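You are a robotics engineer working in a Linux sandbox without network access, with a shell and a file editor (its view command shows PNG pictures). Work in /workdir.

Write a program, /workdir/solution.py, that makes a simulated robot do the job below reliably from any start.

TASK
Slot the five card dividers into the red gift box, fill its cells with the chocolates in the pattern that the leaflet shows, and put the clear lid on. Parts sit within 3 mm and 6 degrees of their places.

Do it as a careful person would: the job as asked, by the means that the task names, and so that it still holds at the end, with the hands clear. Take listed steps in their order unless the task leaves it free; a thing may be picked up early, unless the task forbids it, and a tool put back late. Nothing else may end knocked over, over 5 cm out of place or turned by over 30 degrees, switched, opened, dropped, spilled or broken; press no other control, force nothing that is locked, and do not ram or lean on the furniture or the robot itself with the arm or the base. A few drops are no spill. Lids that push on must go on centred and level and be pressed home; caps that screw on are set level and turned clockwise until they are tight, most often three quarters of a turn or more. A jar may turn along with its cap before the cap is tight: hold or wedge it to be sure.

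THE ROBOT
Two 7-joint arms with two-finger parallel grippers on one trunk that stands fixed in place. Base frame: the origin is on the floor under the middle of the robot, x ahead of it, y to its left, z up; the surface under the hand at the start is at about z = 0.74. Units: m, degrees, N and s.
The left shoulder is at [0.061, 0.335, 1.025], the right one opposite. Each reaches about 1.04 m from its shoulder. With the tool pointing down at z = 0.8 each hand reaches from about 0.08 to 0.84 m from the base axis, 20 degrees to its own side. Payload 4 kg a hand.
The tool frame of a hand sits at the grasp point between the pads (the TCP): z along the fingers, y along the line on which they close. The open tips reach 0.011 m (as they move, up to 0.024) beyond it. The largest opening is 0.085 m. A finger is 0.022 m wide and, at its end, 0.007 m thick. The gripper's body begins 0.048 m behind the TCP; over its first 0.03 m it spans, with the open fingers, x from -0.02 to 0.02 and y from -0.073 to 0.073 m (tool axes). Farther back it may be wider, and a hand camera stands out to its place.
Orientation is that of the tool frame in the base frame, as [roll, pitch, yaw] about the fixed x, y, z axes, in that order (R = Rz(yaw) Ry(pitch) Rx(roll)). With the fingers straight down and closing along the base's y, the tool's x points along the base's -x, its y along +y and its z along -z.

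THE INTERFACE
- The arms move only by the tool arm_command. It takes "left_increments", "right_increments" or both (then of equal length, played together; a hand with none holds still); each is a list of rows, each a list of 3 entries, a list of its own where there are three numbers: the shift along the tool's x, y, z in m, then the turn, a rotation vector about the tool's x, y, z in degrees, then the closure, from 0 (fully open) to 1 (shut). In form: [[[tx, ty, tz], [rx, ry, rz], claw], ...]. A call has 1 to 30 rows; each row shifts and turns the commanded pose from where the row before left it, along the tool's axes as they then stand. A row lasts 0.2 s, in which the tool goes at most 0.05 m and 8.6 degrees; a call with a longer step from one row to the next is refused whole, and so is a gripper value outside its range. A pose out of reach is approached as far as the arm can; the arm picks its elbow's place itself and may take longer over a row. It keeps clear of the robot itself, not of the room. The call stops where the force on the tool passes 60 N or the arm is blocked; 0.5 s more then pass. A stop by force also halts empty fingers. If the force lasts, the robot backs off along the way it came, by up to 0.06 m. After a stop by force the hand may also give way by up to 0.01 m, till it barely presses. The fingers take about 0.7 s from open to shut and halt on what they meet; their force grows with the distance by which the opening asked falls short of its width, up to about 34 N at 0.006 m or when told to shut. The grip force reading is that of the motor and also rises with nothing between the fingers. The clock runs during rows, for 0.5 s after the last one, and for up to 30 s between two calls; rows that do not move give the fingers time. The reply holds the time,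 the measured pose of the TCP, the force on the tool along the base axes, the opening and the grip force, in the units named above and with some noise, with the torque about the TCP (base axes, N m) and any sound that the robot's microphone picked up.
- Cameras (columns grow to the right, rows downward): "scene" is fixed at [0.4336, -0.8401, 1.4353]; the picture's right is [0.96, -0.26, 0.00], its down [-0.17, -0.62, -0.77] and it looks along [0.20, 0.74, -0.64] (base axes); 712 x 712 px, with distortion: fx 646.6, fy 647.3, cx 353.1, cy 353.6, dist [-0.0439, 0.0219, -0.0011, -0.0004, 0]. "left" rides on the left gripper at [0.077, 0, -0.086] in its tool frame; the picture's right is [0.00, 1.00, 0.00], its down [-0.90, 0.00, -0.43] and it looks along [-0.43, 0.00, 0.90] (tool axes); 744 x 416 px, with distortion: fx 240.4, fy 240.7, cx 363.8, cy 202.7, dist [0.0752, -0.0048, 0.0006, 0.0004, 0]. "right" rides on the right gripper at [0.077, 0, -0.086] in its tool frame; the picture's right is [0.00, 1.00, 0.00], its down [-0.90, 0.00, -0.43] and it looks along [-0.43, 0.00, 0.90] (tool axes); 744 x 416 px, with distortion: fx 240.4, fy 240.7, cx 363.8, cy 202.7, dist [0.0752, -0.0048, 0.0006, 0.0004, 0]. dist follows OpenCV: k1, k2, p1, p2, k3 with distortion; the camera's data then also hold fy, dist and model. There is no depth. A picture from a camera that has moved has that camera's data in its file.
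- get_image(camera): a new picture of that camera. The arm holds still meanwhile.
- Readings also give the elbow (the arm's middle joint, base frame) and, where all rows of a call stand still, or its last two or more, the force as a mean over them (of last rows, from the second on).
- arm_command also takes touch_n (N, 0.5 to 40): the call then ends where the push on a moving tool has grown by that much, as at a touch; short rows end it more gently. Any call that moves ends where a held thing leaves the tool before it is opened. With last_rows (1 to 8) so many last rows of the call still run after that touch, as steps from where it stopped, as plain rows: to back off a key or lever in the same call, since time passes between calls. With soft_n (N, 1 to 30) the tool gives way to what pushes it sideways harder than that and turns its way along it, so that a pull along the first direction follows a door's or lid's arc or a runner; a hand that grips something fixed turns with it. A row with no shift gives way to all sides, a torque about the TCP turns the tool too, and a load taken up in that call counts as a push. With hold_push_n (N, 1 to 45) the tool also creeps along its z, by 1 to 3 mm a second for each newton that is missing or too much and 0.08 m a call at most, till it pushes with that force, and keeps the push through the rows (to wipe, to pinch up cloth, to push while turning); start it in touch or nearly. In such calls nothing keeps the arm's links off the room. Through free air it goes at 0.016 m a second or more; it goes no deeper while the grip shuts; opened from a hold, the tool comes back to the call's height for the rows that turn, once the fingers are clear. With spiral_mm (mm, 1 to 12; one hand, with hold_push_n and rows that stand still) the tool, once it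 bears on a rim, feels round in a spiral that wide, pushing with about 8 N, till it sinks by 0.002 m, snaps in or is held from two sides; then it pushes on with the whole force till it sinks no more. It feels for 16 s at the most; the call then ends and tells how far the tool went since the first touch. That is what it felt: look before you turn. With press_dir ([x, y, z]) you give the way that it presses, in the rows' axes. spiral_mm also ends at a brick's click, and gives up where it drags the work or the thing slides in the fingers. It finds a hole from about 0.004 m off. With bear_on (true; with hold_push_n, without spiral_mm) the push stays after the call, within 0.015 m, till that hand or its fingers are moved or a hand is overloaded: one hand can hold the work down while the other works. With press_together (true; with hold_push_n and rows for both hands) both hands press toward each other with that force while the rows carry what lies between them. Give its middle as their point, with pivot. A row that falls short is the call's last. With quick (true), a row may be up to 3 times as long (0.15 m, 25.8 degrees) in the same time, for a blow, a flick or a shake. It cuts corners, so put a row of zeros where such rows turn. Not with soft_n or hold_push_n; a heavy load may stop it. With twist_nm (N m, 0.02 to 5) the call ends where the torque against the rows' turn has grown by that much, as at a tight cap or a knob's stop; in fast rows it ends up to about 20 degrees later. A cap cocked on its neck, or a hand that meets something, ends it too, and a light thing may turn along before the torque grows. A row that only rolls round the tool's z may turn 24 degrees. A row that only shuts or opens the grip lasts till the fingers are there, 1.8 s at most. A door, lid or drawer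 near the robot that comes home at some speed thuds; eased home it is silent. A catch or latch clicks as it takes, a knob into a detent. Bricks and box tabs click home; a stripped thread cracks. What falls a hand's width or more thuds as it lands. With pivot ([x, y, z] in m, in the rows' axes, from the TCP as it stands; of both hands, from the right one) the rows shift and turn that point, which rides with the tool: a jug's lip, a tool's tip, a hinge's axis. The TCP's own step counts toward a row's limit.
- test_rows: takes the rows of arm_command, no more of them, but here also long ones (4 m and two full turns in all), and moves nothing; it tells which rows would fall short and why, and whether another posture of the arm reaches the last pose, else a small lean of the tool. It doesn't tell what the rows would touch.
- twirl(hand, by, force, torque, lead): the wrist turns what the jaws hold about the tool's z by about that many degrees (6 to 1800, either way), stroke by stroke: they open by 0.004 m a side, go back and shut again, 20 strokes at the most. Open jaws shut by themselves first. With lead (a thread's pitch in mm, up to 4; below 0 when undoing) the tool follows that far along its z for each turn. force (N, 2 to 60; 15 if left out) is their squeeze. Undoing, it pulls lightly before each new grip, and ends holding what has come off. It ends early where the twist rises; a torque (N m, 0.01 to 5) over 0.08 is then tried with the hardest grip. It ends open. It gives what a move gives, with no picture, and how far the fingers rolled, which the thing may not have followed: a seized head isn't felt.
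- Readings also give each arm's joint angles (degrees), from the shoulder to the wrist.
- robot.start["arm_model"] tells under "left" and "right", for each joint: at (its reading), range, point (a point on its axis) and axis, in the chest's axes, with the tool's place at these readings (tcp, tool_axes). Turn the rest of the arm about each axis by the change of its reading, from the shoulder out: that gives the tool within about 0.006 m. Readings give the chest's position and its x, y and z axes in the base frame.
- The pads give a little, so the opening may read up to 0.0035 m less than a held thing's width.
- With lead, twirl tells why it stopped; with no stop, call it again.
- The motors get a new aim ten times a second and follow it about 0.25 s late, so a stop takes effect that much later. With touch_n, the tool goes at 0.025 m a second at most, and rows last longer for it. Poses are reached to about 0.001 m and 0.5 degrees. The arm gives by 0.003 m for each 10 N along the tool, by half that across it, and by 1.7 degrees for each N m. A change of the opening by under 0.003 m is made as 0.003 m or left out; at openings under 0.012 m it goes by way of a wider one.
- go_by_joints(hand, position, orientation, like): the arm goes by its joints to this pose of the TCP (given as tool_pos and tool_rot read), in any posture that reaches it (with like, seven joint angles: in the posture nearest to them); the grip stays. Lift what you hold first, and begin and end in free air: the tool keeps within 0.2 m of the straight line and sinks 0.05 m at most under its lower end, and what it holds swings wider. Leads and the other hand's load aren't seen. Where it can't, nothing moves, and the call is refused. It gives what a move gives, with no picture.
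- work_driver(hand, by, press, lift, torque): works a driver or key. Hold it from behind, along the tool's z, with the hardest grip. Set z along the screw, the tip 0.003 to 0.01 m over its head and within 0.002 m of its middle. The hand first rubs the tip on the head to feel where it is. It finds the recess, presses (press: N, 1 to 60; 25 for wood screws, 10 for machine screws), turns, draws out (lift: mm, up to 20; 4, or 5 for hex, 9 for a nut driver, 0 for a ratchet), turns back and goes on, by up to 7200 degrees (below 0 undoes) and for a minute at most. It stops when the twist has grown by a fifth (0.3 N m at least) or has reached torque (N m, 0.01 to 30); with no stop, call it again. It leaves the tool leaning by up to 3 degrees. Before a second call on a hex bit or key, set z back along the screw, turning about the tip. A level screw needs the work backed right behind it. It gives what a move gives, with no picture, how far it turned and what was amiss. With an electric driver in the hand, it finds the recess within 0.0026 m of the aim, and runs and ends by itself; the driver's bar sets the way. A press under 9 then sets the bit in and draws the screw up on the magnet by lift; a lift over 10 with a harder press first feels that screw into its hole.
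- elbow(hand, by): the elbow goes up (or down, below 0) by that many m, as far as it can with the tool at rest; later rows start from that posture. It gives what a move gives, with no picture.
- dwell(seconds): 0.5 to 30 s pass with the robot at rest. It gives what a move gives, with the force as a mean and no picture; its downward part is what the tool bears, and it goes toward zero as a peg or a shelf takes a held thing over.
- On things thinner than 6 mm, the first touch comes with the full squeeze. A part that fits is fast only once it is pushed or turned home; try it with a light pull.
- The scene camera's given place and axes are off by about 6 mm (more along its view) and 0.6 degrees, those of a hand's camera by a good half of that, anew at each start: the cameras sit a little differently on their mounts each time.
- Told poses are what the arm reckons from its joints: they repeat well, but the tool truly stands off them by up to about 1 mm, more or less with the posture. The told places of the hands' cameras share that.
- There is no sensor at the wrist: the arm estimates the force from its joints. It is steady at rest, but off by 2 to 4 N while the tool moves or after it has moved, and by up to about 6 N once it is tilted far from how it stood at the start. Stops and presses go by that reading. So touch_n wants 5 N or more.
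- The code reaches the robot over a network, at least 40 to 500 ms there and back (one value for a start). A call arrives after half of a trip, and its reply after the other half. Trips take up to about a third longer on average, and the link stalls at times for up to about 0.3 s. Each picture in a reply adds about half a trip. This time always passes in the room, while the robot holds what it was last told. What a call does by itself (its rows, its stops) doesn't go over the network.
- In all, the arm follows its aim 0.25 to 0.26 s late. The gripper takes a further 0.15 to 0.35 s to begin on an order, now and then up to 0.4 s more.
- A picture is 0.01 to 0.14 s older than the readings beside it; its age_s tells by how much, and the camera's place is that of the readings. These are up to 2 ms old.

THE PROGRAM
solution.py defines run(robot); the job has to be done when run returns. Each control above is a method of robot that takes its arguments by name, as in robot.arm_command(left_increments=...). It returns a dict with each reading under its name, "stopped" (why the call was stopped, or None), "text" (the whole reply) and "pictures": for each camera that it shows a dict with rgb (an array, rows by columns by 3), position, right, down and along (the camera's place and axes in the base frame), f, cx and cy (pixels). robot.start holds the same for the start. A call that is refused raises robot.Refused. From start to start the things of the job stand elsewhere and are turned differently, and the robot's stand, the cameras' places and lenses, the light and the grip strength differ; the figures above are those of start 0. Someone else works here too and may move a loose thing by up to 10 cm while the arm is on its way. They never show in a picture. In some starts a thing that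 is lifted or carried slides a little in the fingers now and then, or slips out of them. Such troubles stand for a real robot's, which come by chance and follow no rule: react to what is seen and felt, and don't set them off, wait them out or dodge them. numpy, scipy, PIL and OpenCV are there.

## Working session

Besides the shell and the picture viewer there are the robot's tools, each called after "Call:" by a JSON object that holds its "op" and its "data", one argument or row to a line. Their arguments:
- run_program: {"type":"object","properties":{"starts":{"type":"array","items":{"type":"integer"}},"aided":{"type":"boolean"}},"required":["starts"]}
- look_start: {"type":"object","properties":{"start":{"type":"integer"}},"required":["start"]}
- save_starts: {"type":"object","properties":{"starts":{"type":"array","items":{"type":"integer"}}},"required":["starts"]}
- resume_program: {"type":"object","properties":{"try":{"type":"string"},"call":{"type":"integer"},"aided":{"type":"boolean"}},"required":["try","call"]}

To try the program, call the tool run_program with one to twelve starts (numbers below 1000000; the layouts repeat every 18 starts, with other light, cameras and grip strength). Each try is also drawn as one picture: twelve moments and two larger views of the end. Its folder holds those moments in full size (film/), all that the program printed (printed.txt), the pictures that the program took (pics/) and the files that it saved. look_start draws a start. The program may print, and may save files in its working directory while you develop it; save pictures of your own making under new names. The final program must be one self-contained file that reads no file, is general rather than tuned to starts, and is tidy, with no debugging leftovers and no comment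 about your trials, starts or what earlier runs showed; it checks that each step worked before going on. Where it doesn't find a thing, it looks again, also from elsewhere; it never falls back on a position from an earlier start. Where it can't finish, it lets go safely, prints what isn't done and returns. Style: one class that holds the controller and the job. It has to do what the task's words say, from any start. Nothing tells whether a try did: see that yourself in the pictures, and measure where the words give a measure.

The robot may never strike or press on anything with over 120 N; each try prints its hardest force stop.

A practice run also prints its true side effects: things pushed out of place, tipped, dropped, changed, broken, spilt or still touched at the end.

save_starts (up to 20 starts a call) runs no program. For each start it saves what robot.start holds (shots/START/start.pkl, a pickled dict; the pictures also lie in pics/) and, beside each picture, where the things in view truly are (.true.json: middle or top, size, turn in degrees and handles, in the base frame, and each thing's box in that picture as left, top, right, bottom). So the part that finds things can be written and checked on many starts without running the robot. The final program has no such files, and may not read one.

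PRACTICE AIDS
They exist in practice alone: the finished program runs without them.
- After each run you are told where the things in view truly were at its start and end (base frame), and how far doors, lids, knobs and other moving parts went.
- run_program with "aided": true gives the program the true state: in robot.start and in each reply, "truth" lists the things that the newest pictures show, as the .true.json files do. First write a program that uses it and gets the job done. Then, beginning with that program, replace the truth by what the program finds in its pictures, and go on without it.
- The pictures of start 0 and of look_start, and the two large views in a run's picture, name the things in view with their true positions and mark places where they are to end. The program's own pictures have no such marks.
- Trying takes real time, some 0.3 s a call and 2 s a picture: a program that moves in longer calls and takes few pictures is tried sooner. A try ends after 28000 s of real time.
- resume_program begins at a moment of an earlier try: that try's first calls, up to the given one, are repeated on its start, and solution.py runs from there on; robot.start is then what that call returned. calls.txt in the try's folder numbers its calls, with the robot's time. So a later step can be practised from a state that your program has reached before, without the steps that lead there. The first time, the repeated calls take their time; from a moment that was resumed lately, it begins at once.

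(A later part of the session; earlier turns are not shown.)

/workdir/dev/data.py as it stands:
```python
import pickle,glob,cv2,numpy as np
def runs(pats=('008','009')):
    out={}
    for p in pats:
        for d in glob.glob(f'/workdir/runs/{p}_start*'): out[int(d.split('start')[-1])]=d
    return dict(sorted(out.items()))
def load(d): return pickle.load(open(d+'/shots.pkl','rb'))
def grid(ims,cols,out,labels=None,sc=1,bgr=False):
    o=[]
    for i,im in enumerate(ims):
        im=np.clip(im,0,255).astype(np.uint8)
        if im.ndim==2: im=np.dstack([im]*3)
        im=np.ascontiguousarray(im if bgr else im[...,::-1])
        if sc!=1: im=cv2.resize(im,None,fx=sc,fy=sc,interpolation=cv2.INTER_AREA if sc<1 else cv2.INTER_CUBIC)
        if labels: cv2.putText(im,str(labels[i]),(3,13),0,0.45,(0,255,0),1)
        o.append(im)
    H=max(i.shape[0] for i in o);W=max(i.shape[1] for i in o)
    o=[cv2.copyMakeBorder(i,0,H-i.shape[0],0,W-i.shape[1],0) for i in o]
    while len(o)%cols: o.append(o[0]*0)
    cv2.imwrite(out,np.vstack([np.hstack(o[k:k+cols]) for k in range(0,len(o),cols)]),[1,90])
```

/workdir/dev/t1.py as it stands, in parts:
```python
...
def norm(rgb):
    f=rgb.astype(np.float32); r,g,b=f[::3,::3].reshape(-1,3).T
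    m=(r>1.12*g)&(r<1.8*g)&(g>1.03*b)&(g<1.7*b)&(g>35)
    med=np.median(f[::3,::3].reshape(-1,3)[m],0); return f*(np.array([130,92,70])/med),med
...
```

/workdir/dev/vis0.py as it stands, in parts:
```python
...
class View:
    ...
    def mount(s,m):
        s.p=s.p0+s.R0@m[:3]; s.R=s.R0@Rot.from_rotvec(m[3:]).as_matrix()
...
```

View /workdir/v/a.jpg

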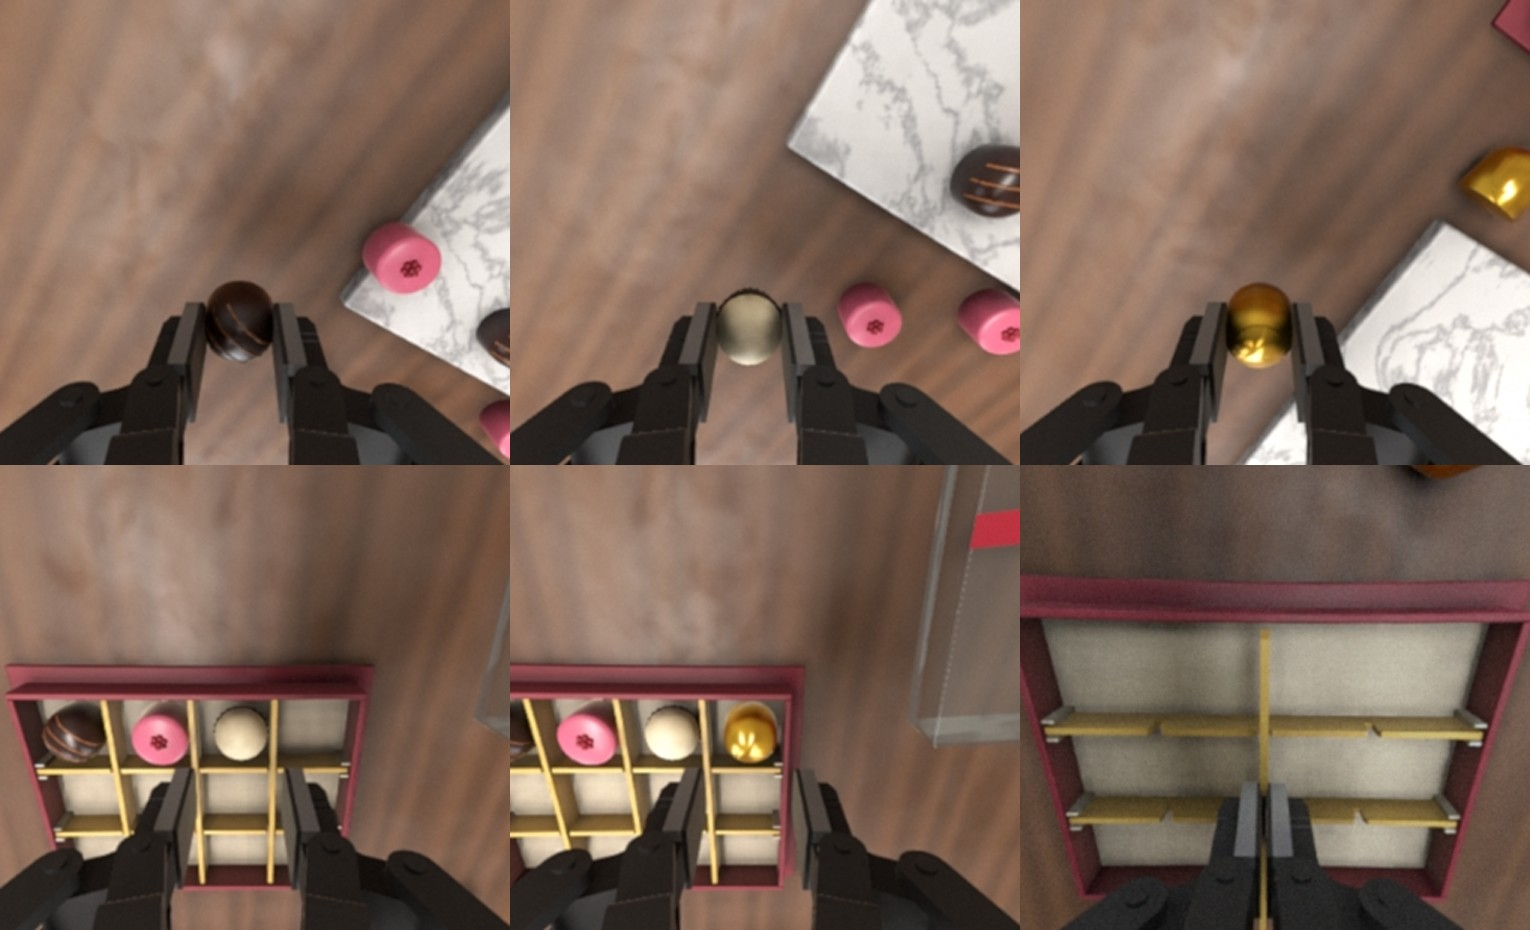

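```bash
cd /workdir && mkdir -p src && cat > src/a_head.py <<'E'
"""Fills a gift box: five card dividers, twelve chocolates as on the leaflet, and the lid."""
from itertools import product
from types import SimpleNamespace

import cv2
import numpy as np
from scipy.optimize import least_squares
from scipy.spatial.transform import Rotation

# The robot. Lengths are in metres and angles in degrees throughout.
SHOULDER = {'left': np.array([0.061, 0.335, 1.025]), 'right': np.array([0.061, -0.335, 1.025])}
UPPER_ARM, FOREARM, HAND = 0.421, 0.314, 0.3095
FULL_OPENING = 0.0853
FINGER_WIDTH = 0.022

# The things. Heights count from the table.
TABLE = 0.74
TABLE_RGB = np.array([127.0, 100.0, 83.0])
BOX_INSIDE = np.array([0.080, 0.060])
BOX_OUTSIDE = np.array([0.0825, 0.0625])
BOX_FLANGE = np.array([0.0905, 0.0705])
BOX_FLOOR, BOX_RIM = 0.004, 0.022
UP = np.array([0.0, 0.0, 1.0])


# ---------------------------------------------------------------- geometry

def unit(v):
    return v / np.linalg.norm(v, axis=-1, keepdims=True)


def heading(yaw):
    """The level unit vector at this yaw."""
    return np.array([np.cos(np.radians(yaw)), np.sin(np.radians(yaw)), 0.0])


def yaw_of(v):
    return np.degrees(np.arctan2(v[1], v[0]))


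def wrap(angle, period=360):
    return (angle + period / 2) % period - period / 2


def turned(yaw):
    """The axes of a thing that stands upright at this yaw."""
    return np.column_stack([heading(yaw), heading(yaw + 90), UP])


def tool_axes(yaw, tilt=0.0):
    """Fingers down, the camera behind them looking toward yaw; tilt swings the tips that way."""
    c, s = np.cos(np.radians(tilt)), np.sin(np.radians(tilt))
    return turned(yaw) @ np.array([[-c, 0, s], [0, 1, 0], [-s, 0, -c]])


def tip_reach(opening):
    """How far the fingertips stand beyond the tool point."""
    return np.interp(opening, [0.017, 0.029, 0.038, 0.051, 0.068, 0.085],
                     [0.0242, 0.0237, 0.0227, 0.0205, 0.0167, 0.0106])


E
cat > src/b_view.py <<'E'
# ---------------------------------------------------------------- pictures

def make_view(picture, tool_pos, tool_rot, opening, mount):
    """A picture, levelled on the table's colour, with its camera and the pixels the hand hides."""
    rgb = picture['rgb'].astype(np.float32)
    coarse = rgb[::3, ::3].reshape(-1, 3)
    r, g, b = coarse.T
    wood = (r > 1.12 * g) & (r < 1.6 * g) & (g > 1.03 * b) & (g < 1.6 * b) & (g > 35)
    if wood.sum() > 500:
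        rgb *= (TABLE_RGB / np.median(coarse[wood], axis=0)).astype(np.float32)
    axes = np.column_stack([picture['right'], picture['down'], picture['along']])
    view = SimpleNamespace(
        rgb=rgb, told=(np.array(picture['position']), Rotation.from_matrix(axes).as_matrix()),
        focal=np.array([picture['f'], picture.get('fy', picture['f'])]),
        centre=np.array([picture['cx'], picture['cy']]),
        dist=np.array(picture.get('dist', np.zeros(5)), float))
    set_mount(view, mount)

    view.clear = np.ones(rgb.shape[:2], np.float32)
    tip, gap = tip_reach(opening), opening / 2
    parts = [[(0.040, -0.045, 0.045, -0.046), (0.040, -0.045, 0.045, -0.07)]]
    for side in (-1, 1):
        pad = (0.012, side * gap, side * (gap + 0.009), tip + 0.001)
        heel = (0.013, side * gap, side * (gap + 0.016), tip - 0.038)
        joint = (0.021, side * (gap + 0.002), side * (gap + 0.032), tip - 0.042)
        root = (0.021, side * 0.007, side * (gap / 2 + 0.055), -0.065)
        parts += [[pad, heel], [joint, root]]
    for part in parts:
        corners = [(sign * x, y, z) for x, *ys, z in part for y in ys for sign in (-1, 1)]
        pixels = project(view, np.array(corners) @ tool_rot.T + tool_pos)
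        cv2.fillConvexPoly(view.clear, cv2.convexHull(np.int32(np.round(pixels))), 0)
    return view


def set_mount(view, mount):
    """Corrects the told camera pose by a shift and a rotation vector in the camera's axes."""
    position, axes = view.told
    view.eye = position + axes @ mount[:3]
    view.axes = axes @ Rotation.from_rotvec(mount[3:]).as_matrix()


def project(view, points):
    q = (points - view.eye) @ view.axes
    depth = np.maximum(q[..., 2], 1e-3)
    x, y = q[..., 0] / depth, q[..., 1] / depth
    r2 = np.minimum(x * x + y * y, 4.0)
    k1, k2, p1, p2, k3 = view.dist
    bend = 1 + r2 * (k1 + r2 * (k2 + r2 * k3))
    bent = np.stack([x * bend + 2 * p1 * x * y + p2 * (r2 + 2 * x * x),
                     y * bend + 2 * p2 * x * y + p1 * (r2 + 2 * y * y)], axis=-1)
    return np.clip(bent * view.focal + view.centre, -2e4, 2e4)


def on_level(view, pixels, z):
    """Where the rays through these pixels meet the level plane at z."""
    (fx, fy), (cx, cy) = view.focal, view.centre
    matrix = np.array([[fx, 0, cx], [0, fy, cy], [0, 0, 1]])
    flat = cv2.undistortPoints(np.reshape(pixels, (-1, 1, 2)).astype(float), matrix, view.dist)[:, 0]
    rays = np.column_stack([flat, np.ones(len(flat))]) @ view.axes.T
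    return view.eye + rays * ((z - view.eye[2]) / np.minimum(rays[:, 2:], -1e-3))


def sample(image, pixels):
    grid = pixels.reshape(len(pixels), -1, 2).astype(np.float32)
    values = cv2.remap(image, grid[..., 0], grid[..., 1], cv2.INTER_LINEAR)
    return values.reshape(pixels.shape[:-1] + image.shape[2:])


def colours_at(view, points):
    """The colours seen at these points, and how freely each is seen (0 to 1)."""
    pixels = project(view, points)
    return sample(view.rgb, pixels), sample(view.clear, pixels)


def ramp(x, none, full):
    return np.clip((x - none) / (full - none), 0, 1)


def likeness(rgb, kind):
    """How much each colour is that of this kind of thing, from 0 to 1."""
    r, g, b = np.moveaxis(rgb + 3, -1, 0)
    warm, blue = np.log(r / g), np.log(b / g)
    purple = warm + 1.26 * blue    # zero on wood and on grey, below zero on yellow
    if kind == 'red':
        return ramp(purple, 0.16, 0.36) * ramp(r, 25, 40)
    if kind == 'pink':
        return ramp(purple, 0.22, 0.5) * ramp(r, 55, 85)
    if kind == 'berry':
        return ramp(warm, 0.8, 1.15)
    if kind == 'gold':
        return ramp(purple, -0.3, -0.8) * ramp(r, 30, 50)
    if kind == 'yellow':
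        return ramp(purple, -0.2, -0.45) * ramp(r, 45, 65)
    if kind == 'white':
        return ramp(purple, -0.04, -0.13) * ramp(warm, 0.2, 0.13) * ramp(g, 80, 130) * ramp(purple, -0.55, -0.35)
    if kind == 'dark':
        return ramp(g, 78, 50) * ramp(purple, 0.45, 0.3) * ramp(purple, -0.6, -0.3)
    if kind == 'pale':
        return ramp(warm, 0.2, 0.1) * ramp(g, 110, 150) * ramp(purple, -0.45, -0.3)
    return ramp(abs(purple), 0.16, 0.09) * ramp(warm, 0.05, 0.12) * ramp(g, 38, 55) * ramp(g, 190, 160)


PLAN_STEP = 0.002
PLAN = np.dstack(np.meshgrid(np.arange(0.2, 1.05, PLAN_STEP), np.arange(-0.62, 0.62, PLAN_STEP)))


def plan_of(views, kind, z):
    """The table from above: the likeness to a kind at height z, and where it was seen at all."""
    points = np.dstack([PLAN, np.full(PLAN.shape[:2], z)])
    total, weight = 0, 0
    for view in views:
        rgb, clear = colours_at(view, points)
        steep = clear * ramp(unit(view.eye - points)[..., 2], 0.42, 1.0) ** 2
        total, weight = total + steep * likeness(rgb, kind), weight + steep
    return np.float32(total / np.maximum(weight, 1e-6)), np.float32(weight > 1e-4)


def best_match(plan, stencil):
    """The place, yaw and score at which stencil(along, across) answers most on the plan."""
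    span = np.arange(-55, 56) * PLAN_STEP
    grid = np.dstack(np.meshgrid(span, span))
    found = []
    for yaw in range(0, 180, 4):
        along, across = np.moveaxis(abs(grid @ turned(yaw)[:2, :2]), -1, 0)
        answer = cv2.filter2D(plan, -1, np.float32(stencil(along, across)), borderType=cv2.BORDER_CONSTANT)
        _, score, _, (col, row) = cv2.minMaxLoc(answer)
        found.append((score, *PLAN[row, col], yaw))
    score, *pose = max(found)
    return np.array(pose), score


def share(mask):
    return mask / mask.sum()


E
cat > src/c_box.py <<'E'
# ---------------------------------------------------------------- the box

def in_box(box, points):
    """Points given in the frame of a thing at (x, y, yaw) on the table, in the base frame."""
    return np.asarray(points) @ turned(box[2]).T + [box[0], box[1], TABLE]


def rough_box(views):
    def stencil(along, across):
        out = np.maximum(along - BOX_INSIDE[0], across - BOX_INSIDE[1])
        return (share(abs(out - 0.005) < 0.005) - share(abs(out + 0.016) < 0.004) / 2
                - share(abs(out - 0.024) < 0.004) / 2)
    box, score = best_match(plan_of(views, 'red', TABLE + 0.008)[0], stencil)
    return box if score > 0.33 else None


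def box_outline(view, box):
    """Points on the borders of the box's red as this camera sees it, and the way into the red."""
    eye = (view.eye - in_box(box, [0, 0, 0])) @ turned(box[2])
    points, ways = [], []
    for axis, sign in product((0, 1), (-1, 1)):
        out = np.eye(3)[axis] * sign
        far, wall = eye @ out, BOX_OUTSIDE[axis]
        shadow = wall + (wall - far) * (BOX_RIM - BOX_FLOOR) / (eye[2] - BOX_RIM)
        borders = [(BOX_INSIDE, BOX_FLOOR if far < BOX_INSIDE[axis] else BOX_RIM, 1)]
        if shadow > BOX_FLANGE[axis] + 0.001:
            borders.append((BOX_OUTSIDE, BOX_RIM, -1))
        elif shadow < BOX_FLANGE[axis] - 0.001:
            borders.append((BOX_FLANGE, BOX_FLOOR if far < BOX_FLANGE[axis] else 0.0, -1))
        for size, height, way in borders:
            for along in np.linspace(-0.88, 0.88, 28) * size[1 - axis]:
                points.append(out * size[axis] + np.eye(3)[1 - axis] * along + UP * height)
                ways.append(out * way)
    return np.array(points), np.array(ways)


def box_edges(view, box, reach):
    """Finds those borders within reach pixels: their points, pixels and normals."""
    points, ways = box_outline(view, box)
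    seen = project(view, in_box(box, points))
    tangent = unit(project(view, in_box(box, points + 1e-3 * np.cross(ways, UP))) - seen + 1e-9)
    normal = tangent[:, ::-1] * [1, -1]
    normal *= np.sign(np.sum(normal * (project(view, in_box(box, points + 1e-3 * ways)) - seen), 1))[:, None]
    steps = np.arange(-reach - 4, reach + 4.1, 0.5)
    pixels = (seen[:, None, None] + normal[:, None, None] * steps[:, None, None]
              + tangent[:, None, None] * np.arange(-1.5, 2)[:, None])
    rgb, clear = sample(view.rgb, pixels).mean(2), sample(view.clear, pixels).min(2)

    rows = np.arange(len(points))[:, None]
    red = np.cumsum(likeness(rgb, 'red'), axis=1)
    rise = (red[:, 16:] + red[:, :-16] - 2 * red[:, 8:-8]) / 8
    at = np.argmax(rise - 0.15 * abs(steps[8:-8]) / reach, axis=1)[:, None] + 8
    near = rgb[rows, at + np.arange(-6, 8)]
    profile = np.einsum('nkc,nc->nk', near, unit(near[:, -2:].sum(1) - near[:, :2].sum(1) + 1e-6))
    slope = np.diff(profile, axis=1)
    slope = np.maximum(slope - 0.5 * slope.max(1, keepdims=True), 0) + 1e-9
    offset = steps[at[:, 0]] + slope @ (np.arange(-5.5, 7) * 0.5) / slope.sum(1)
    good = (rise[rows, at - 8][:, 0] > 0.5) & (clear[rows, at + np.arange(-6, 8)].min(1) > 0.9)
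    in_sight = (sample(view.clear, seen[:, None]) > 0.9).sum()
    return points[good], (seen + normal * offset[:, None])[good], normal[good], in_sight


def fit_box(views, box, mount=None, reaches=(10, 5, 3, 2)):
    """Refines the box's pose, and the camera's mount if one is given. None if it does not fit."""
    x = np.concatenate([box, [] if mount is None else mount])
    scale = np.array([1e-3, 1e-3, 0.5] + [1e-3] * 3 + [5e-3] * 3)[:len(x)]

    def misses(x):
        for view in views if mount is not None else ():
            set_mount(view, x[3:])
        return np.concatenate([np.sum((project(view, in_box(x, points)) - pixels) * normals, 1)
                               for view, (points, pixels, normals, _) in zip(views, edges)]
                              + [0.1 * x[3:] / scale[3:]])

    for reach in reaches:
        edges = [box_edges(view, x, reach) for view in views]
        if sum(len(e[0]) for e in edges) < 30:
            return None
        x = least_squares(misses, x, x_scale=scale, loss='cauchy', f_scale=reach / 5, max_nfev=15).x
    agreed = np.sum(abs(misses(x)) < 1.0)
    ways = np.concatenate([abs(e[0][:, 0]) > BOX_INSIDE[0] - 1e-6 for e in edges])
    if agreed < 0.45 * sum(e[3] for e in edges) or min(ways.sum(), (~ways).sum()) < 8:
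        return None
    return x


E
cat > dev/lib.py <<'E'
import sys,glob; sys.path.insert(0,'/workdir/dev')
from data import *
exec(''.join(open(f).read() for f in sorted(glob.glob('/workdir/src/*.py'))))
def V(s,mount=np.zeros(6)):
    h=s['cam']; l=s['last']
    v=make_view(s,np.array(l[h+'_tool_pos']),Rotation.from_euler('xyz',l[h+'_tool_rot'],degrees=True).as_matrix(),l[h+'_opening'],mount); v.tag=s.get('tag'); v.truth=s.get('truth'); return v
def tbox(s):
    t=[t for t in s['truth'] if 'box' in t['name']]; return np.array([*t[0]['centre'][:2],t[0]['yaw']]) if t else None
def berr(b,t): return np.round([*(b[:2]-t[:2])*1e3,wrap(b[2]-t[2],180)],1)
E
cat > dev/t3.py <<'E'
from lib import *
import time
M={}
for k,d in runs().items():
    S=load(d); t=tbox(S[2]); t0=time.time()
    b=rough_box([V(S[0])]); b2=rough_box([V(S[0]),V(S[1])]); print(k,'rough',berr(b,t),berr(b2,t),'%.1f'%(time.time()-t0))
    for h,idx in(('left',(2,3,4)),('right',(21,22,23))):
        W=[V(S[i]) for i in idx]; t0=time.time()
        x=fit_box(W,b,np.zeros(6),(16,10,5,3,2))
        if x is None: print('FAIL'); continue
        M[k,h]=x[3:]
        one=[fit_box([w],x[:3]+[0.002,-0.002,1]) for w in W]
        print('   ',h,berr(x,t),np.round(x[3:6]*1e3,1),np.round(np.degrees(x[6:]),2),'%.1f'%(time.time()-t0),*[None if o is None else berr(o,x) for o in one])
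pickle.dump(M,open('/workdir/v/mounts.pkl','wb'))
S=load('/workdir/runs/004_start0'); S6=load('/workdir/runs/006_start0')
ims=[]
for s,m in [(S[0],M[0,'left']),(S[13],M[0,'left']),(S[14],M[0,'left']),(S[16],M[0,'left']),(S[17],M[0,'right']),(S6[10],M[0,'right'])]:
    v=V(s,m); im=np.clip(v.rgb*1.3,0,255).astype(np.uint8); cv2.drawContours(im,cv2.findContours(np.uint8(v.clear<0.5),cv2.RETR_LIST,1)[0],-1,(0,255,0),1); ims.append(im[150:])
grid(ims,2,'/workdir/v/a.jpg')
E
cd dev && python3 t3.py
```

```text
0 rough [ 0. -4.  0.] [-2. -4.  0.] 1.2
    left [ 0.3 -0.5 -0.6] [ 0.  -0.6  1.8] [-0.11  0.27 -0.  ] 0.4 [-0.2  0.   0.1] [0.2 0.  0.1] [-0.1 -0.1 -0.1]
    right [ 0.   0.3 21.6] [-14.9   4.9  -5.7] [ -0.39   9.43 -20.01] 0.4 [-0.1 -0.  -0.1] [ 0.1 -0.   0.1] [-0.   0.1 -0.1]
1 rough [ 8. -9. -3.] [ 8. -9. -3.] 1.3
    left [ 0.1 -1.  -0.9] [ 4.  -1.3  0.6] [0.73 0.38 0.03] 0.3 [-0.1  0.   0.1] [ 0.2  0.1 -0. ] [-0.1 -0.2 -0. ]
    right [-1.  -0.2  4.2] [-5.3  1.6  4. ] [-0.03  2.31 -4.01] 0.4 [0.2 0.1 0.1] [-0.2  0.1  0. ] [ 0.2 -0.2 -0.1]
2 rough [-3.  5. -1.] [-5.  5. -1.] 1.2
    left [-0.4  0.9  0. ] [-1.8  4.4 -2.5] [ 0.02  0.04 -0.2 ] 0.3 [-0.8 -0.1  0. ] [ 0.   0.4 -0. ] [ 0.1 -0.  -0. ]
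    right [ 0.   0.5 -1.1] [-0.  -0.9 -5.1] [0.02 0.15 1.17] 0.3 [-2.4 -0.  -0.1] [0.  0.  0.1] [-0.  -0.  -0.1]
4 rough [-6. -6.  1.] [-4. -6.  1.] 1.2
    left [-0.6  0.1 -0.3] [ 1.9  3.2 -2.4] [-0.21  0.56 -0.02] 0.3 [-0.1  0.   0. ] [0.2 0.1 0. ] [-0.  -0.1 -0. ]
    right [ 0.9  0.1 -0. ] [ 3.9 -1.8 -4.9] [-0.47  0.48 -0.68] 0.3 [ 0.  0. -0.] [-0. -0.  0.] [0. 0. 0.]
6 rough [2. 0. 2.] [2. 0. 2.] 1.2
    left [-0.7  0.4  1.6] [ -1.    2.9 -11.4] [ 0.13  0.78 -1.38] 0.3 [-0.   0.1  0.1] [0.2 0.  0.1] [-0.  -0.  -0.1]
    right [ 0.5  0.6 -0.3] [ 1.2  2.9 -0.3] [-0.02  0.14 -0.08] 0.3 [ 0.  -0.1 -0.2] [-0.   0.   0.1] [-0.1 -0.1 -0. ]
8 rough [-2.  1.  2.] [0. 1. 2.] 1.2
    left [-0.9 -0.3  0.7] [-2.2  3.1 -2.3] [ 0.19  0.25 -0.08] 0.3 [-0. -0. -0.] [ 0.1  0.1 -0.1] [ 0.  -0.1  0. ]
    right [ 0.2  0.7 -0.1] [ 1.7 -0.2  1.4] [-0.44  0.12  0.13] 0.3 [-0.  -0.  -0.1] [-0.2  2.4  0. ] [0. 0. 0.]
11 rough [-5. -1. -1.] [-3. -1. -1.] 1.2
    left [ 0.2 -0.   0.2] [  1.1   3.3 -12.8] [-0.37  0.42  0.02] 0.3 [-0.  -0.1  0. ] [-0.   0.1 -0. ] [ 0.1 -0.1 -0. ]
    right [0.8 1.2 0.7] [3.3 3.2 7.9] [ 0.65  0.17 -0.87] 0.3 [0.1 0.  0. ] [-0.1  0.1 -0. ] [ 0.  -0.1  0. ]
12 rough [ 0. -5.  0.] [ 2. -5.  0.] 1.3
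    left [-0.9 -0.   0.4] [ 2.6 -0.6 -2.5] [ 0.14  0.37 -0.1 ] 0.3 [-0.1 -0.   0. ] [0.2 0.1 0. ] [-0.  -0.1 -0. ]
    right [ 0.4 -0.4  0.5] [-0.6  0.9  5.2] [-0.25  0.44 -0.43] 0.3 [-0. -0. -0.] [ 0. -0.  0.] [0.1 0.1 0.1]
13 rough [ 4. -1.  1.] [ 2. -1.  1.] 1.3
    left [ 0.1 -0.1  0.1] [ 1.9 -0.6  2.4] [ 0.31 -0.14 -0.35] 0.3 [ 0. -0. -0.] [-0. -0. -0.] [-0.  -0.   0.1]
    right [-0.6 -0.5  0.2] [0.5 3.1 1.4] [ 0.01 -0.09 -0.07] 0.3 [0. 0. 0.] [-0.1 -0.1  0. ] [ 0.1  0.  -0.1]
14 rough [-3. -6. -1.] [-3. -6. -1.] 1.2
    left [-1.  -1.3 -1.1] [1.2 4.4 2.2] [0.36 0.04 0.9 ] 0.3 [-0.1 -0.   0. ] [ 0.1  0.2 -0.1] [ 0.1 -0.1 -0. ]
    right [ 0.2 -0.  -0.2] [-1.8 -0.3  2.3] [-0.07 -0.3   0.21] 0.3 [-0. -0. -0.] [ 0.1 -0.  -0. ] [-0.1  0.1  0. ]
17 rough [1. 0. 1.] [1. 0. 1.] 1.2
    left [-0.2  0.2  0.6] [ 0.6  2.  -7.6] [ 0.26  0.23 -1.03] 0.3 [-0.  0.  0.] [0.1 0.  0. ] [-0.  -0.  -0.1]
    right [ 1.2 -1.2 30.9] [-21.7   9.1  -0.5] [ -0.16  13.53 -28.33] 0.3 [ 0.  -0.2  0. ] [0.1 0.2 0. ] [-0.2 -0.  -0.1]
```

View /workdir/v/a.jpg

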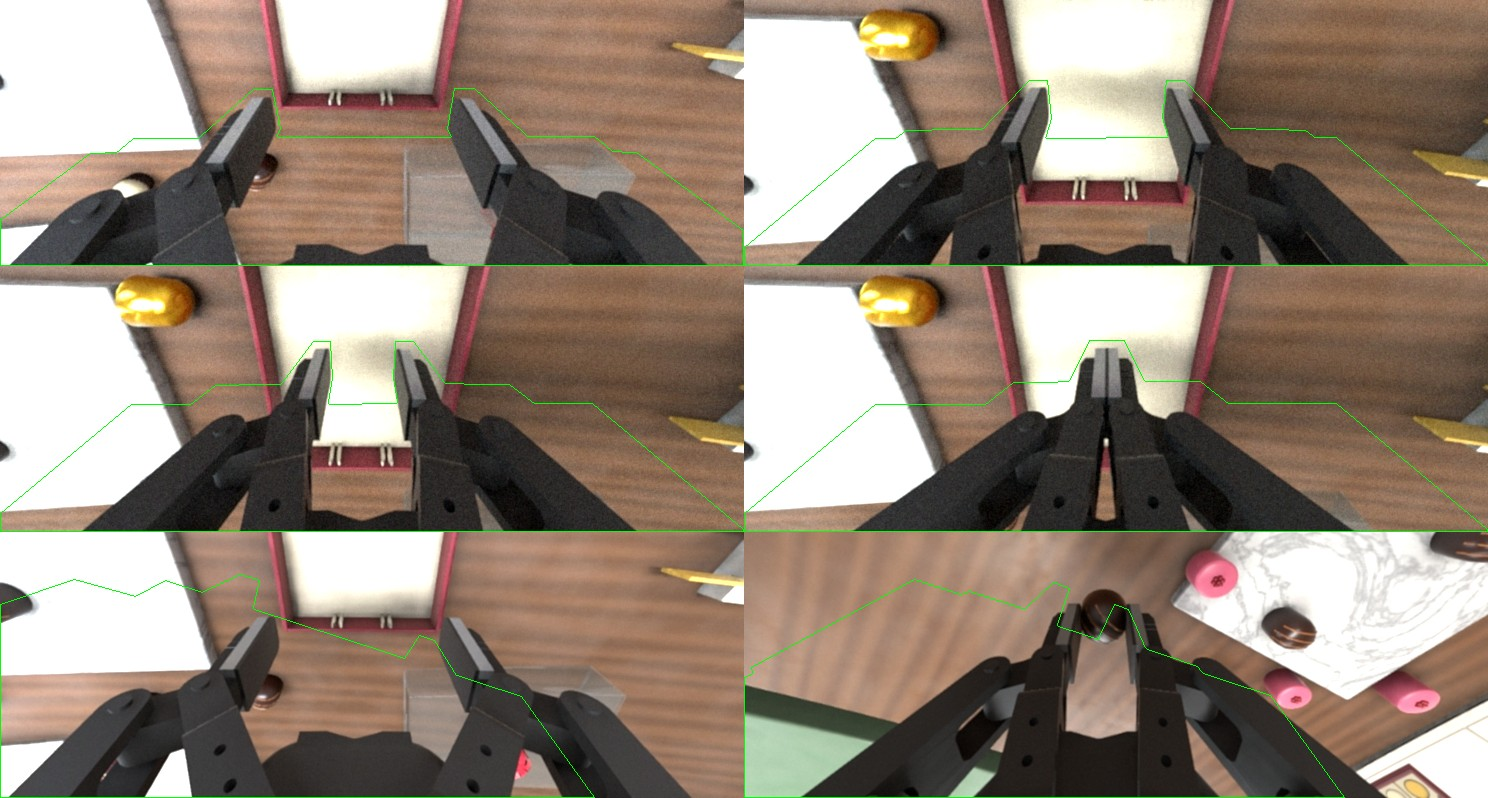

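```bash
cd /workdir && python3 - <<'E'
import re
s=open('src/b_view.py').read()
a=s.index("    parts = [[(0.040"); b=s.index("    for part in parts:")
s=s[:a]+'''    parts = [[(0.016, -0.022, 0.022, -0.053), (0.034, -0.036, 0.036, -0.069)]]
    for side in (-1, 1):
        pad = (0.011, side * gap, side * (gap + 0.008), tip)
        heel = (0.012, side * gap, side * (gap + 0.016), tip - 0.038)
        joint = (0.016, side * (gap + 0.002), side * (gap + 0.028), tip - 0.046)
        root = (0.020, side * 0.011, side * (gap / 4 + 0.055), -0.068)
        parts += [[pad, heel], [joint, root]]
'''+s[b:]
open('src/b_view.py','w').write(s)
s=open('src/c_box.py').read()
a=s.index("    def misses(x):")
s=s[:a]+'''    def misses(x):
        for view in views if mount is not None else ():
            set_mount(view, x[3:])
        return np.concatenate([np.sum((project(view, in_box(x, points)) - pixels) * normals, 1)
                               for view, (points, pixels, normals, _) in zip(views, edges)])

    def cost(x):
        miss = misses(x) / (reach / 5)
        return np.concatenate([np.sign(miss) * np.sqrt(np.log1p(miss ** 2)), x[3:] / scale[3:]])

    for reach in reaches:
        edges = [box_edges(view, x, reach) for view in views]
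        if sum(len(e[0]) for e in edges) < 30:
            return None
        x = least_squares(cost, x, x_scale=scale, max_nfev=15).x
    agreed = abs(misses(x)) < 1.0
    on_ends = np.concatenate([abs(e[0][:, 0]) > BOX_INSIDE[0] - 1e-6 for e in edges])
    if agreed.sum() < 0.45 * sum(e[3] for e in edges) or min(agreed[on_ends].sum(), agreed[~on_ends].sum()) < 8:
        return None
    return x


'''
s=s.replace("[1e-3] * 3 + [5e-3] * 3","[2e-3] * 3 + [3e-3] * 3")
open('src/c_box.py','w').write(s)
E
cat >> dev/t3.py <<'E'
for idx in [(0,7,5),(9,8,4),(10,3,6),range(13),(17,22,21),(24,23,21),(25,22,27),range(17,28)]:
    x=fit_box([V(S[i]) for i in idx],np.array([0.574,0.04,2]),np.zeros(6),(16,10,5,3,2)); print(idx,berr(x,np.array([0.578,0.036,0])),np.round(x[3:6]*1e3,1),np.round(np.degrees(x[6:]),2))
for i,s in enumerate(S6):
    v=V(s,M[0,s['cam']]); t=tbox(s)
    if t is not None:
        o=fit_box([v],t+[0.003,0.003,1]); print(i,s['tag'],None if o is None else berr(o,t),end='; ')
E
cd dev && python3 t3.py | grep -v rough
```

```text
    left [ 0.3 -0.5 -0.7] [ 0.4 -0.4  1.8] [-0.06  0.14  0.06] 0.4 [-0.2  0.   0.1] [0.2 0.  0.1] [-0.1 -0.1 -0.1]
    right [ 0.2  0.1 -0.5] [ 2.8  3.1 -6.6] [-0.28 -0.06 -0.07] 0.3 [-0.2  0.  -0. ] [ 0.1 -0.2  0.2] [ 0.   0.2 -0.1]
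    left [ 0.1 -1.  -1. ] [ 4.2 -2.   0.5] [0.54 0.3  0.12] 0.4 [-0.1  0.   0. ] [ 0.2  0.2 -0. ] [-0.1 -0.2 -0. ]
    right [-1.3  0.1 -0.2] [-1.8  1.2  3.8] [-0.04  0.32 -0.06] 0.4 [ 0.2  0.2 -0. ] [-0.3 -0.2 -0. ] [ 0.3 -0.1 -0.1]
    left [-0.4  1.  -0.2] [-1.9  4.3 -2.4] [-0.01  0.01  0.01] 0.4 [-0.7 -0.1  0. ] [-0.   0.3 -0.1] [ 0.1 -0.1 -0. ]
    right [ 0.   0.5 -0.1] [ 0.4 -0.8 -5. ] [0.05 0.27 0.2 ] 0.4 [-2.5 -0.1 -0.1] [0.  0.  0.1] [-0.1 -0.  -0. ]
    left [-0.6  0.1 -0.5] [ 2.7  3.4 -2.4] [-0.16  0.32  0.13] 0.4 [-0.1  0.   0. ] [0.1 0.1 0. ] [-0.  -0.1 -0.1]
    right [ 0.8  0.2 -0.8] [ 4.8 -1.5 -4.9] [-0.37  0.09 -0.06] 0.4 [ 0.  0. -0.] [-0. -0.  0.] [0.1 0.  0.1]
    left [-0.7  0.4  0.1] [  0.2   2.7 -11.5] [0.07 0.11 0.03] 0.4 [-0.   0.   0.1] [0.2 0.1 0. ] [-0.1 -0.  -0.1]
    right [ 0.5  0.7 -0.5] [ 1.4  2.9 -0.2] [-0.04  0.08  0.03] 0.4 [ 0.  -0.1 -0.2] [-0.  0.  0.] [ 0. -0.  0.]
    left [-0.9 -0.3  0.5] [-1.8  2.9 -2.4] [0.12 0.11 0.05] 0.3 [-0. -0. -0.] [ 0.   0.1 -0.1] [ 0.  -0.1  0. ]
    right [ 0.2  0.7 -0. ] [1.9 0.4 1.5] [-0.26  0.11  0.04] 0.4 [-0.   0.  -0.1] [-0. -0.  0.] [-0.  0.  0.]
    left [ 0.1 -0.   0.1] [  1.8   3.7 -12.7] [-0.28  0.24  0.1 ] 0.4 [-0.1 -0.1  0. ] [-0.   0.1 -0. ] [ 0.1 -0.1 -0.1]
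    right [ 0.9  1.3 -0.2] [3.1 2.  7.5] [ 0.33 -0.01 -0.04] 0.4 [ 0.1  0.  -0. ] [-0.2  0.1 -0.1] [ 0.  -0.1  0. ]
    left [-0.9 -0.   0.1] [ 3.1 -0.7 -2.5] [0.11 0.21 0.08] 0.3 [-0.1 -0.   0. ] [ 0.2  0.1 -0. ] [-0.  -0.1 -0. ]
    right [ 0.3 -0.4  0.2] [-0.   1.   5.2] [-0.19  0.22 -0.18] 0.4 [-0.  0. -0.] [-0.  -0.1  0. ] [0.2 0.1 0.1]
    left [ 0.1 -0.1 -0.1] [ 1.8 -0.8  2.4] [ 0.24 -0.17 -0.1 ] 0.3 [ 0.  0. -0.] [-0. -0. -0.] [-0.  -0.   0.1]
    right [-0.6 -0.5  0.2] [0.5 3.  1.4] [-0.02 -0.09 -0.04] 0.4 [0.  0.1 0. ] [-0.1 -0.1  0. ] [ 0.1  0.  -0.1]
    left [-1.  -1.3 -0.3] [1.  3.9 2.1] [0.24 0.29 0.15] 0.3 [-0.1 -0.   0. ] [ 0.1  0.2 -0.1] [ 0.1 -0.1 -0. ]
    right [ 0.2 -0.   0.1] [-2.2 -0.2  2.3] [-0.05 -0.14 -0.05] 0.4 [-0. -0.  0.] [ 0.1 -0.  -0. ] [-0.1  0.1  0. ]
    left [-0.1  0.2 -0.4] [ 1.1  1.7 -7.6] [ 0.18 -0.13 -0.09] 0.3 [-0.1  0.   0. ] [ 0.2  0.1 -0. ] [-0.  -0.  -0.1]
    right [ 0.6 -0.8 -0.4] [ 2.   3.6 -3.2] [-0.19 -0.08 -0.05] 0.3 [-0.  -0.2  0. ] [ 0.1  0.4 -0. ] [-0.2 -0.1 -0.1]
(0, 7, 5) [ 0.1 -0.8 -0.1] [-0.1 -1.7  1.6] [-0.14  0.45 -0.59]
(9, 8, 4) [-0.1 -0.9 -0.3] [-0.6  0.9  2.6] [ 0.44  0.52 -0.42]
(10, 3, 6) [-0.1 -0.3 -0.8] [ 0.1 -0.8  2.4] [-0.09  0.25  0.11]
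range(0, 13) [ 0.1 -0.5  0.3] [-0.5 -0.   2.4] [ 0.12  0.58 -1.03]
(17, 22, 21) [ 0.2  0.2 -0.7] [ 1.   4.1 -6.1] [-0.03  0.26  0.12]
(24, 23, 21) [-0.7 -0.3 -0.9] [ 1.6  2.5 -6.7] [-0.24  0.21  0.3 ]
(25, 22, 27) [-0.2 -0.1 -0.5] [ 2.5  3.2 -6.4] [-0.16 -0.05 -0.06]
range(17, 28) [-0.2  0.  -0.1] [ 2.2  3.1 -6.5] [-0.2   0.14 -0.48]
0 held [-0.9 -0.1 -0.8]; 1 side [ 0.6  1.3 -0.5]; 2 after [-0.3 -0.2 -0.7]; 3 after [-0.4 -0.  -0.7]; 4 held [ 0.2  0.1 -0.5]; 5 side [ 0.   1.1 -0.3]; 6 after [ 0.9 -0.5 -0.8]; 7 after [-0.1  0.3 -0.8]; 8 after [ 1.6 -0.8 -0.6]; 9 dark above None; 10 dark held None; 11 dark placed [-0.9 -1.1 -0.7]; 12 pink above None; 13 pink held None; 14 pink placed [-0.2 -0.3 -0.8]; 15 white above None; 16 white held None; 17 white placed None; 18 gold above None; 19 gold held None; 20 gold placed [-0.9 -0.2 -0.6]; 
```

View /workdir/v/a.jpg

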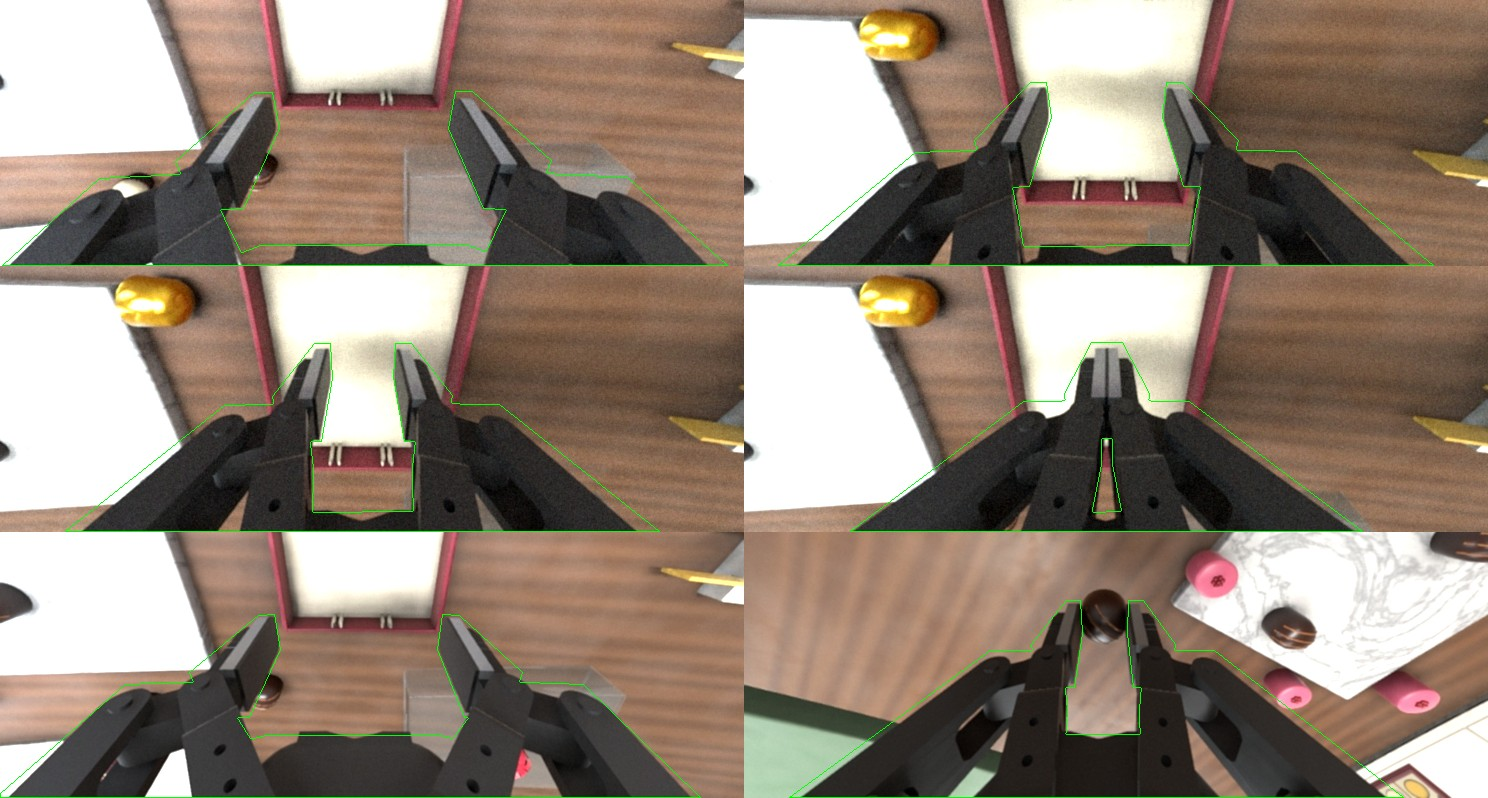

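```bash
cd /workdir && cat > dev/t4.py <<'E'
from lib import *
M=pickle.load(open('/workdir/v/mounts.pkl','rb'))
S6=load('/workdir/runs/006_start0'); S2=load(runs()[2])
ims=[]
def draw(v,b,z=2):
    im=cv2.resize(np.clip(v.rgb*1.1,0,255).astype(np.uint8),None,fx=z,fy=z,interpolation=cv2.INTER_CUBIC)
    P,_=box_outline(v,b); q=project(v,in_box(b,P)); p,e,n,ins=box_edges(v,b,3); r=np.sum((project(v,in_box(b,p))-e)*n,1)
    for a in q: cv2.circle(im,tuple(np.int32((a+.5)*z)),1,(0,100,255),-1)
    for a,rr in zip(e,r): cv2.circle(im,tuple(np.int32((a+.5)*z)),2,(0,255,0) if abs(rr)<1 else (255,255,0),-1)
    print(len(P),ins,len(p),(abs(r)<1).sum())
    c=np.int32(np.clip(q.mean(0)*z,[390,280],[744*z-390,416*z-280])); return im[c[1]-280:c[1]+280,c[0]-390:c[0]+390]
for s,k in[(S2[21],2),(S6[17],0),(S6[8],0),(S6[0],0)]:
    v=V(s,M[k,s['cam']]); t=tbox(s)-[0,0,0.6 if k==0 else 0]; b=fit_box([v],t); print(None if b is None else berr(b,t)); ims.append(draw(v,t if b is None else b))
grid(ims,2,'/workdir/v/a.jpg')
E
cd dev && python3 t4.py
```

```text
[-2.5  0.4 -0.2]
224 166 160 111
None
224 160 127 44
[ 1.6 -0.9 -0. ]
224 203 170 120
[-0.9 -0.1 -0.2]
224 162 156 154
```

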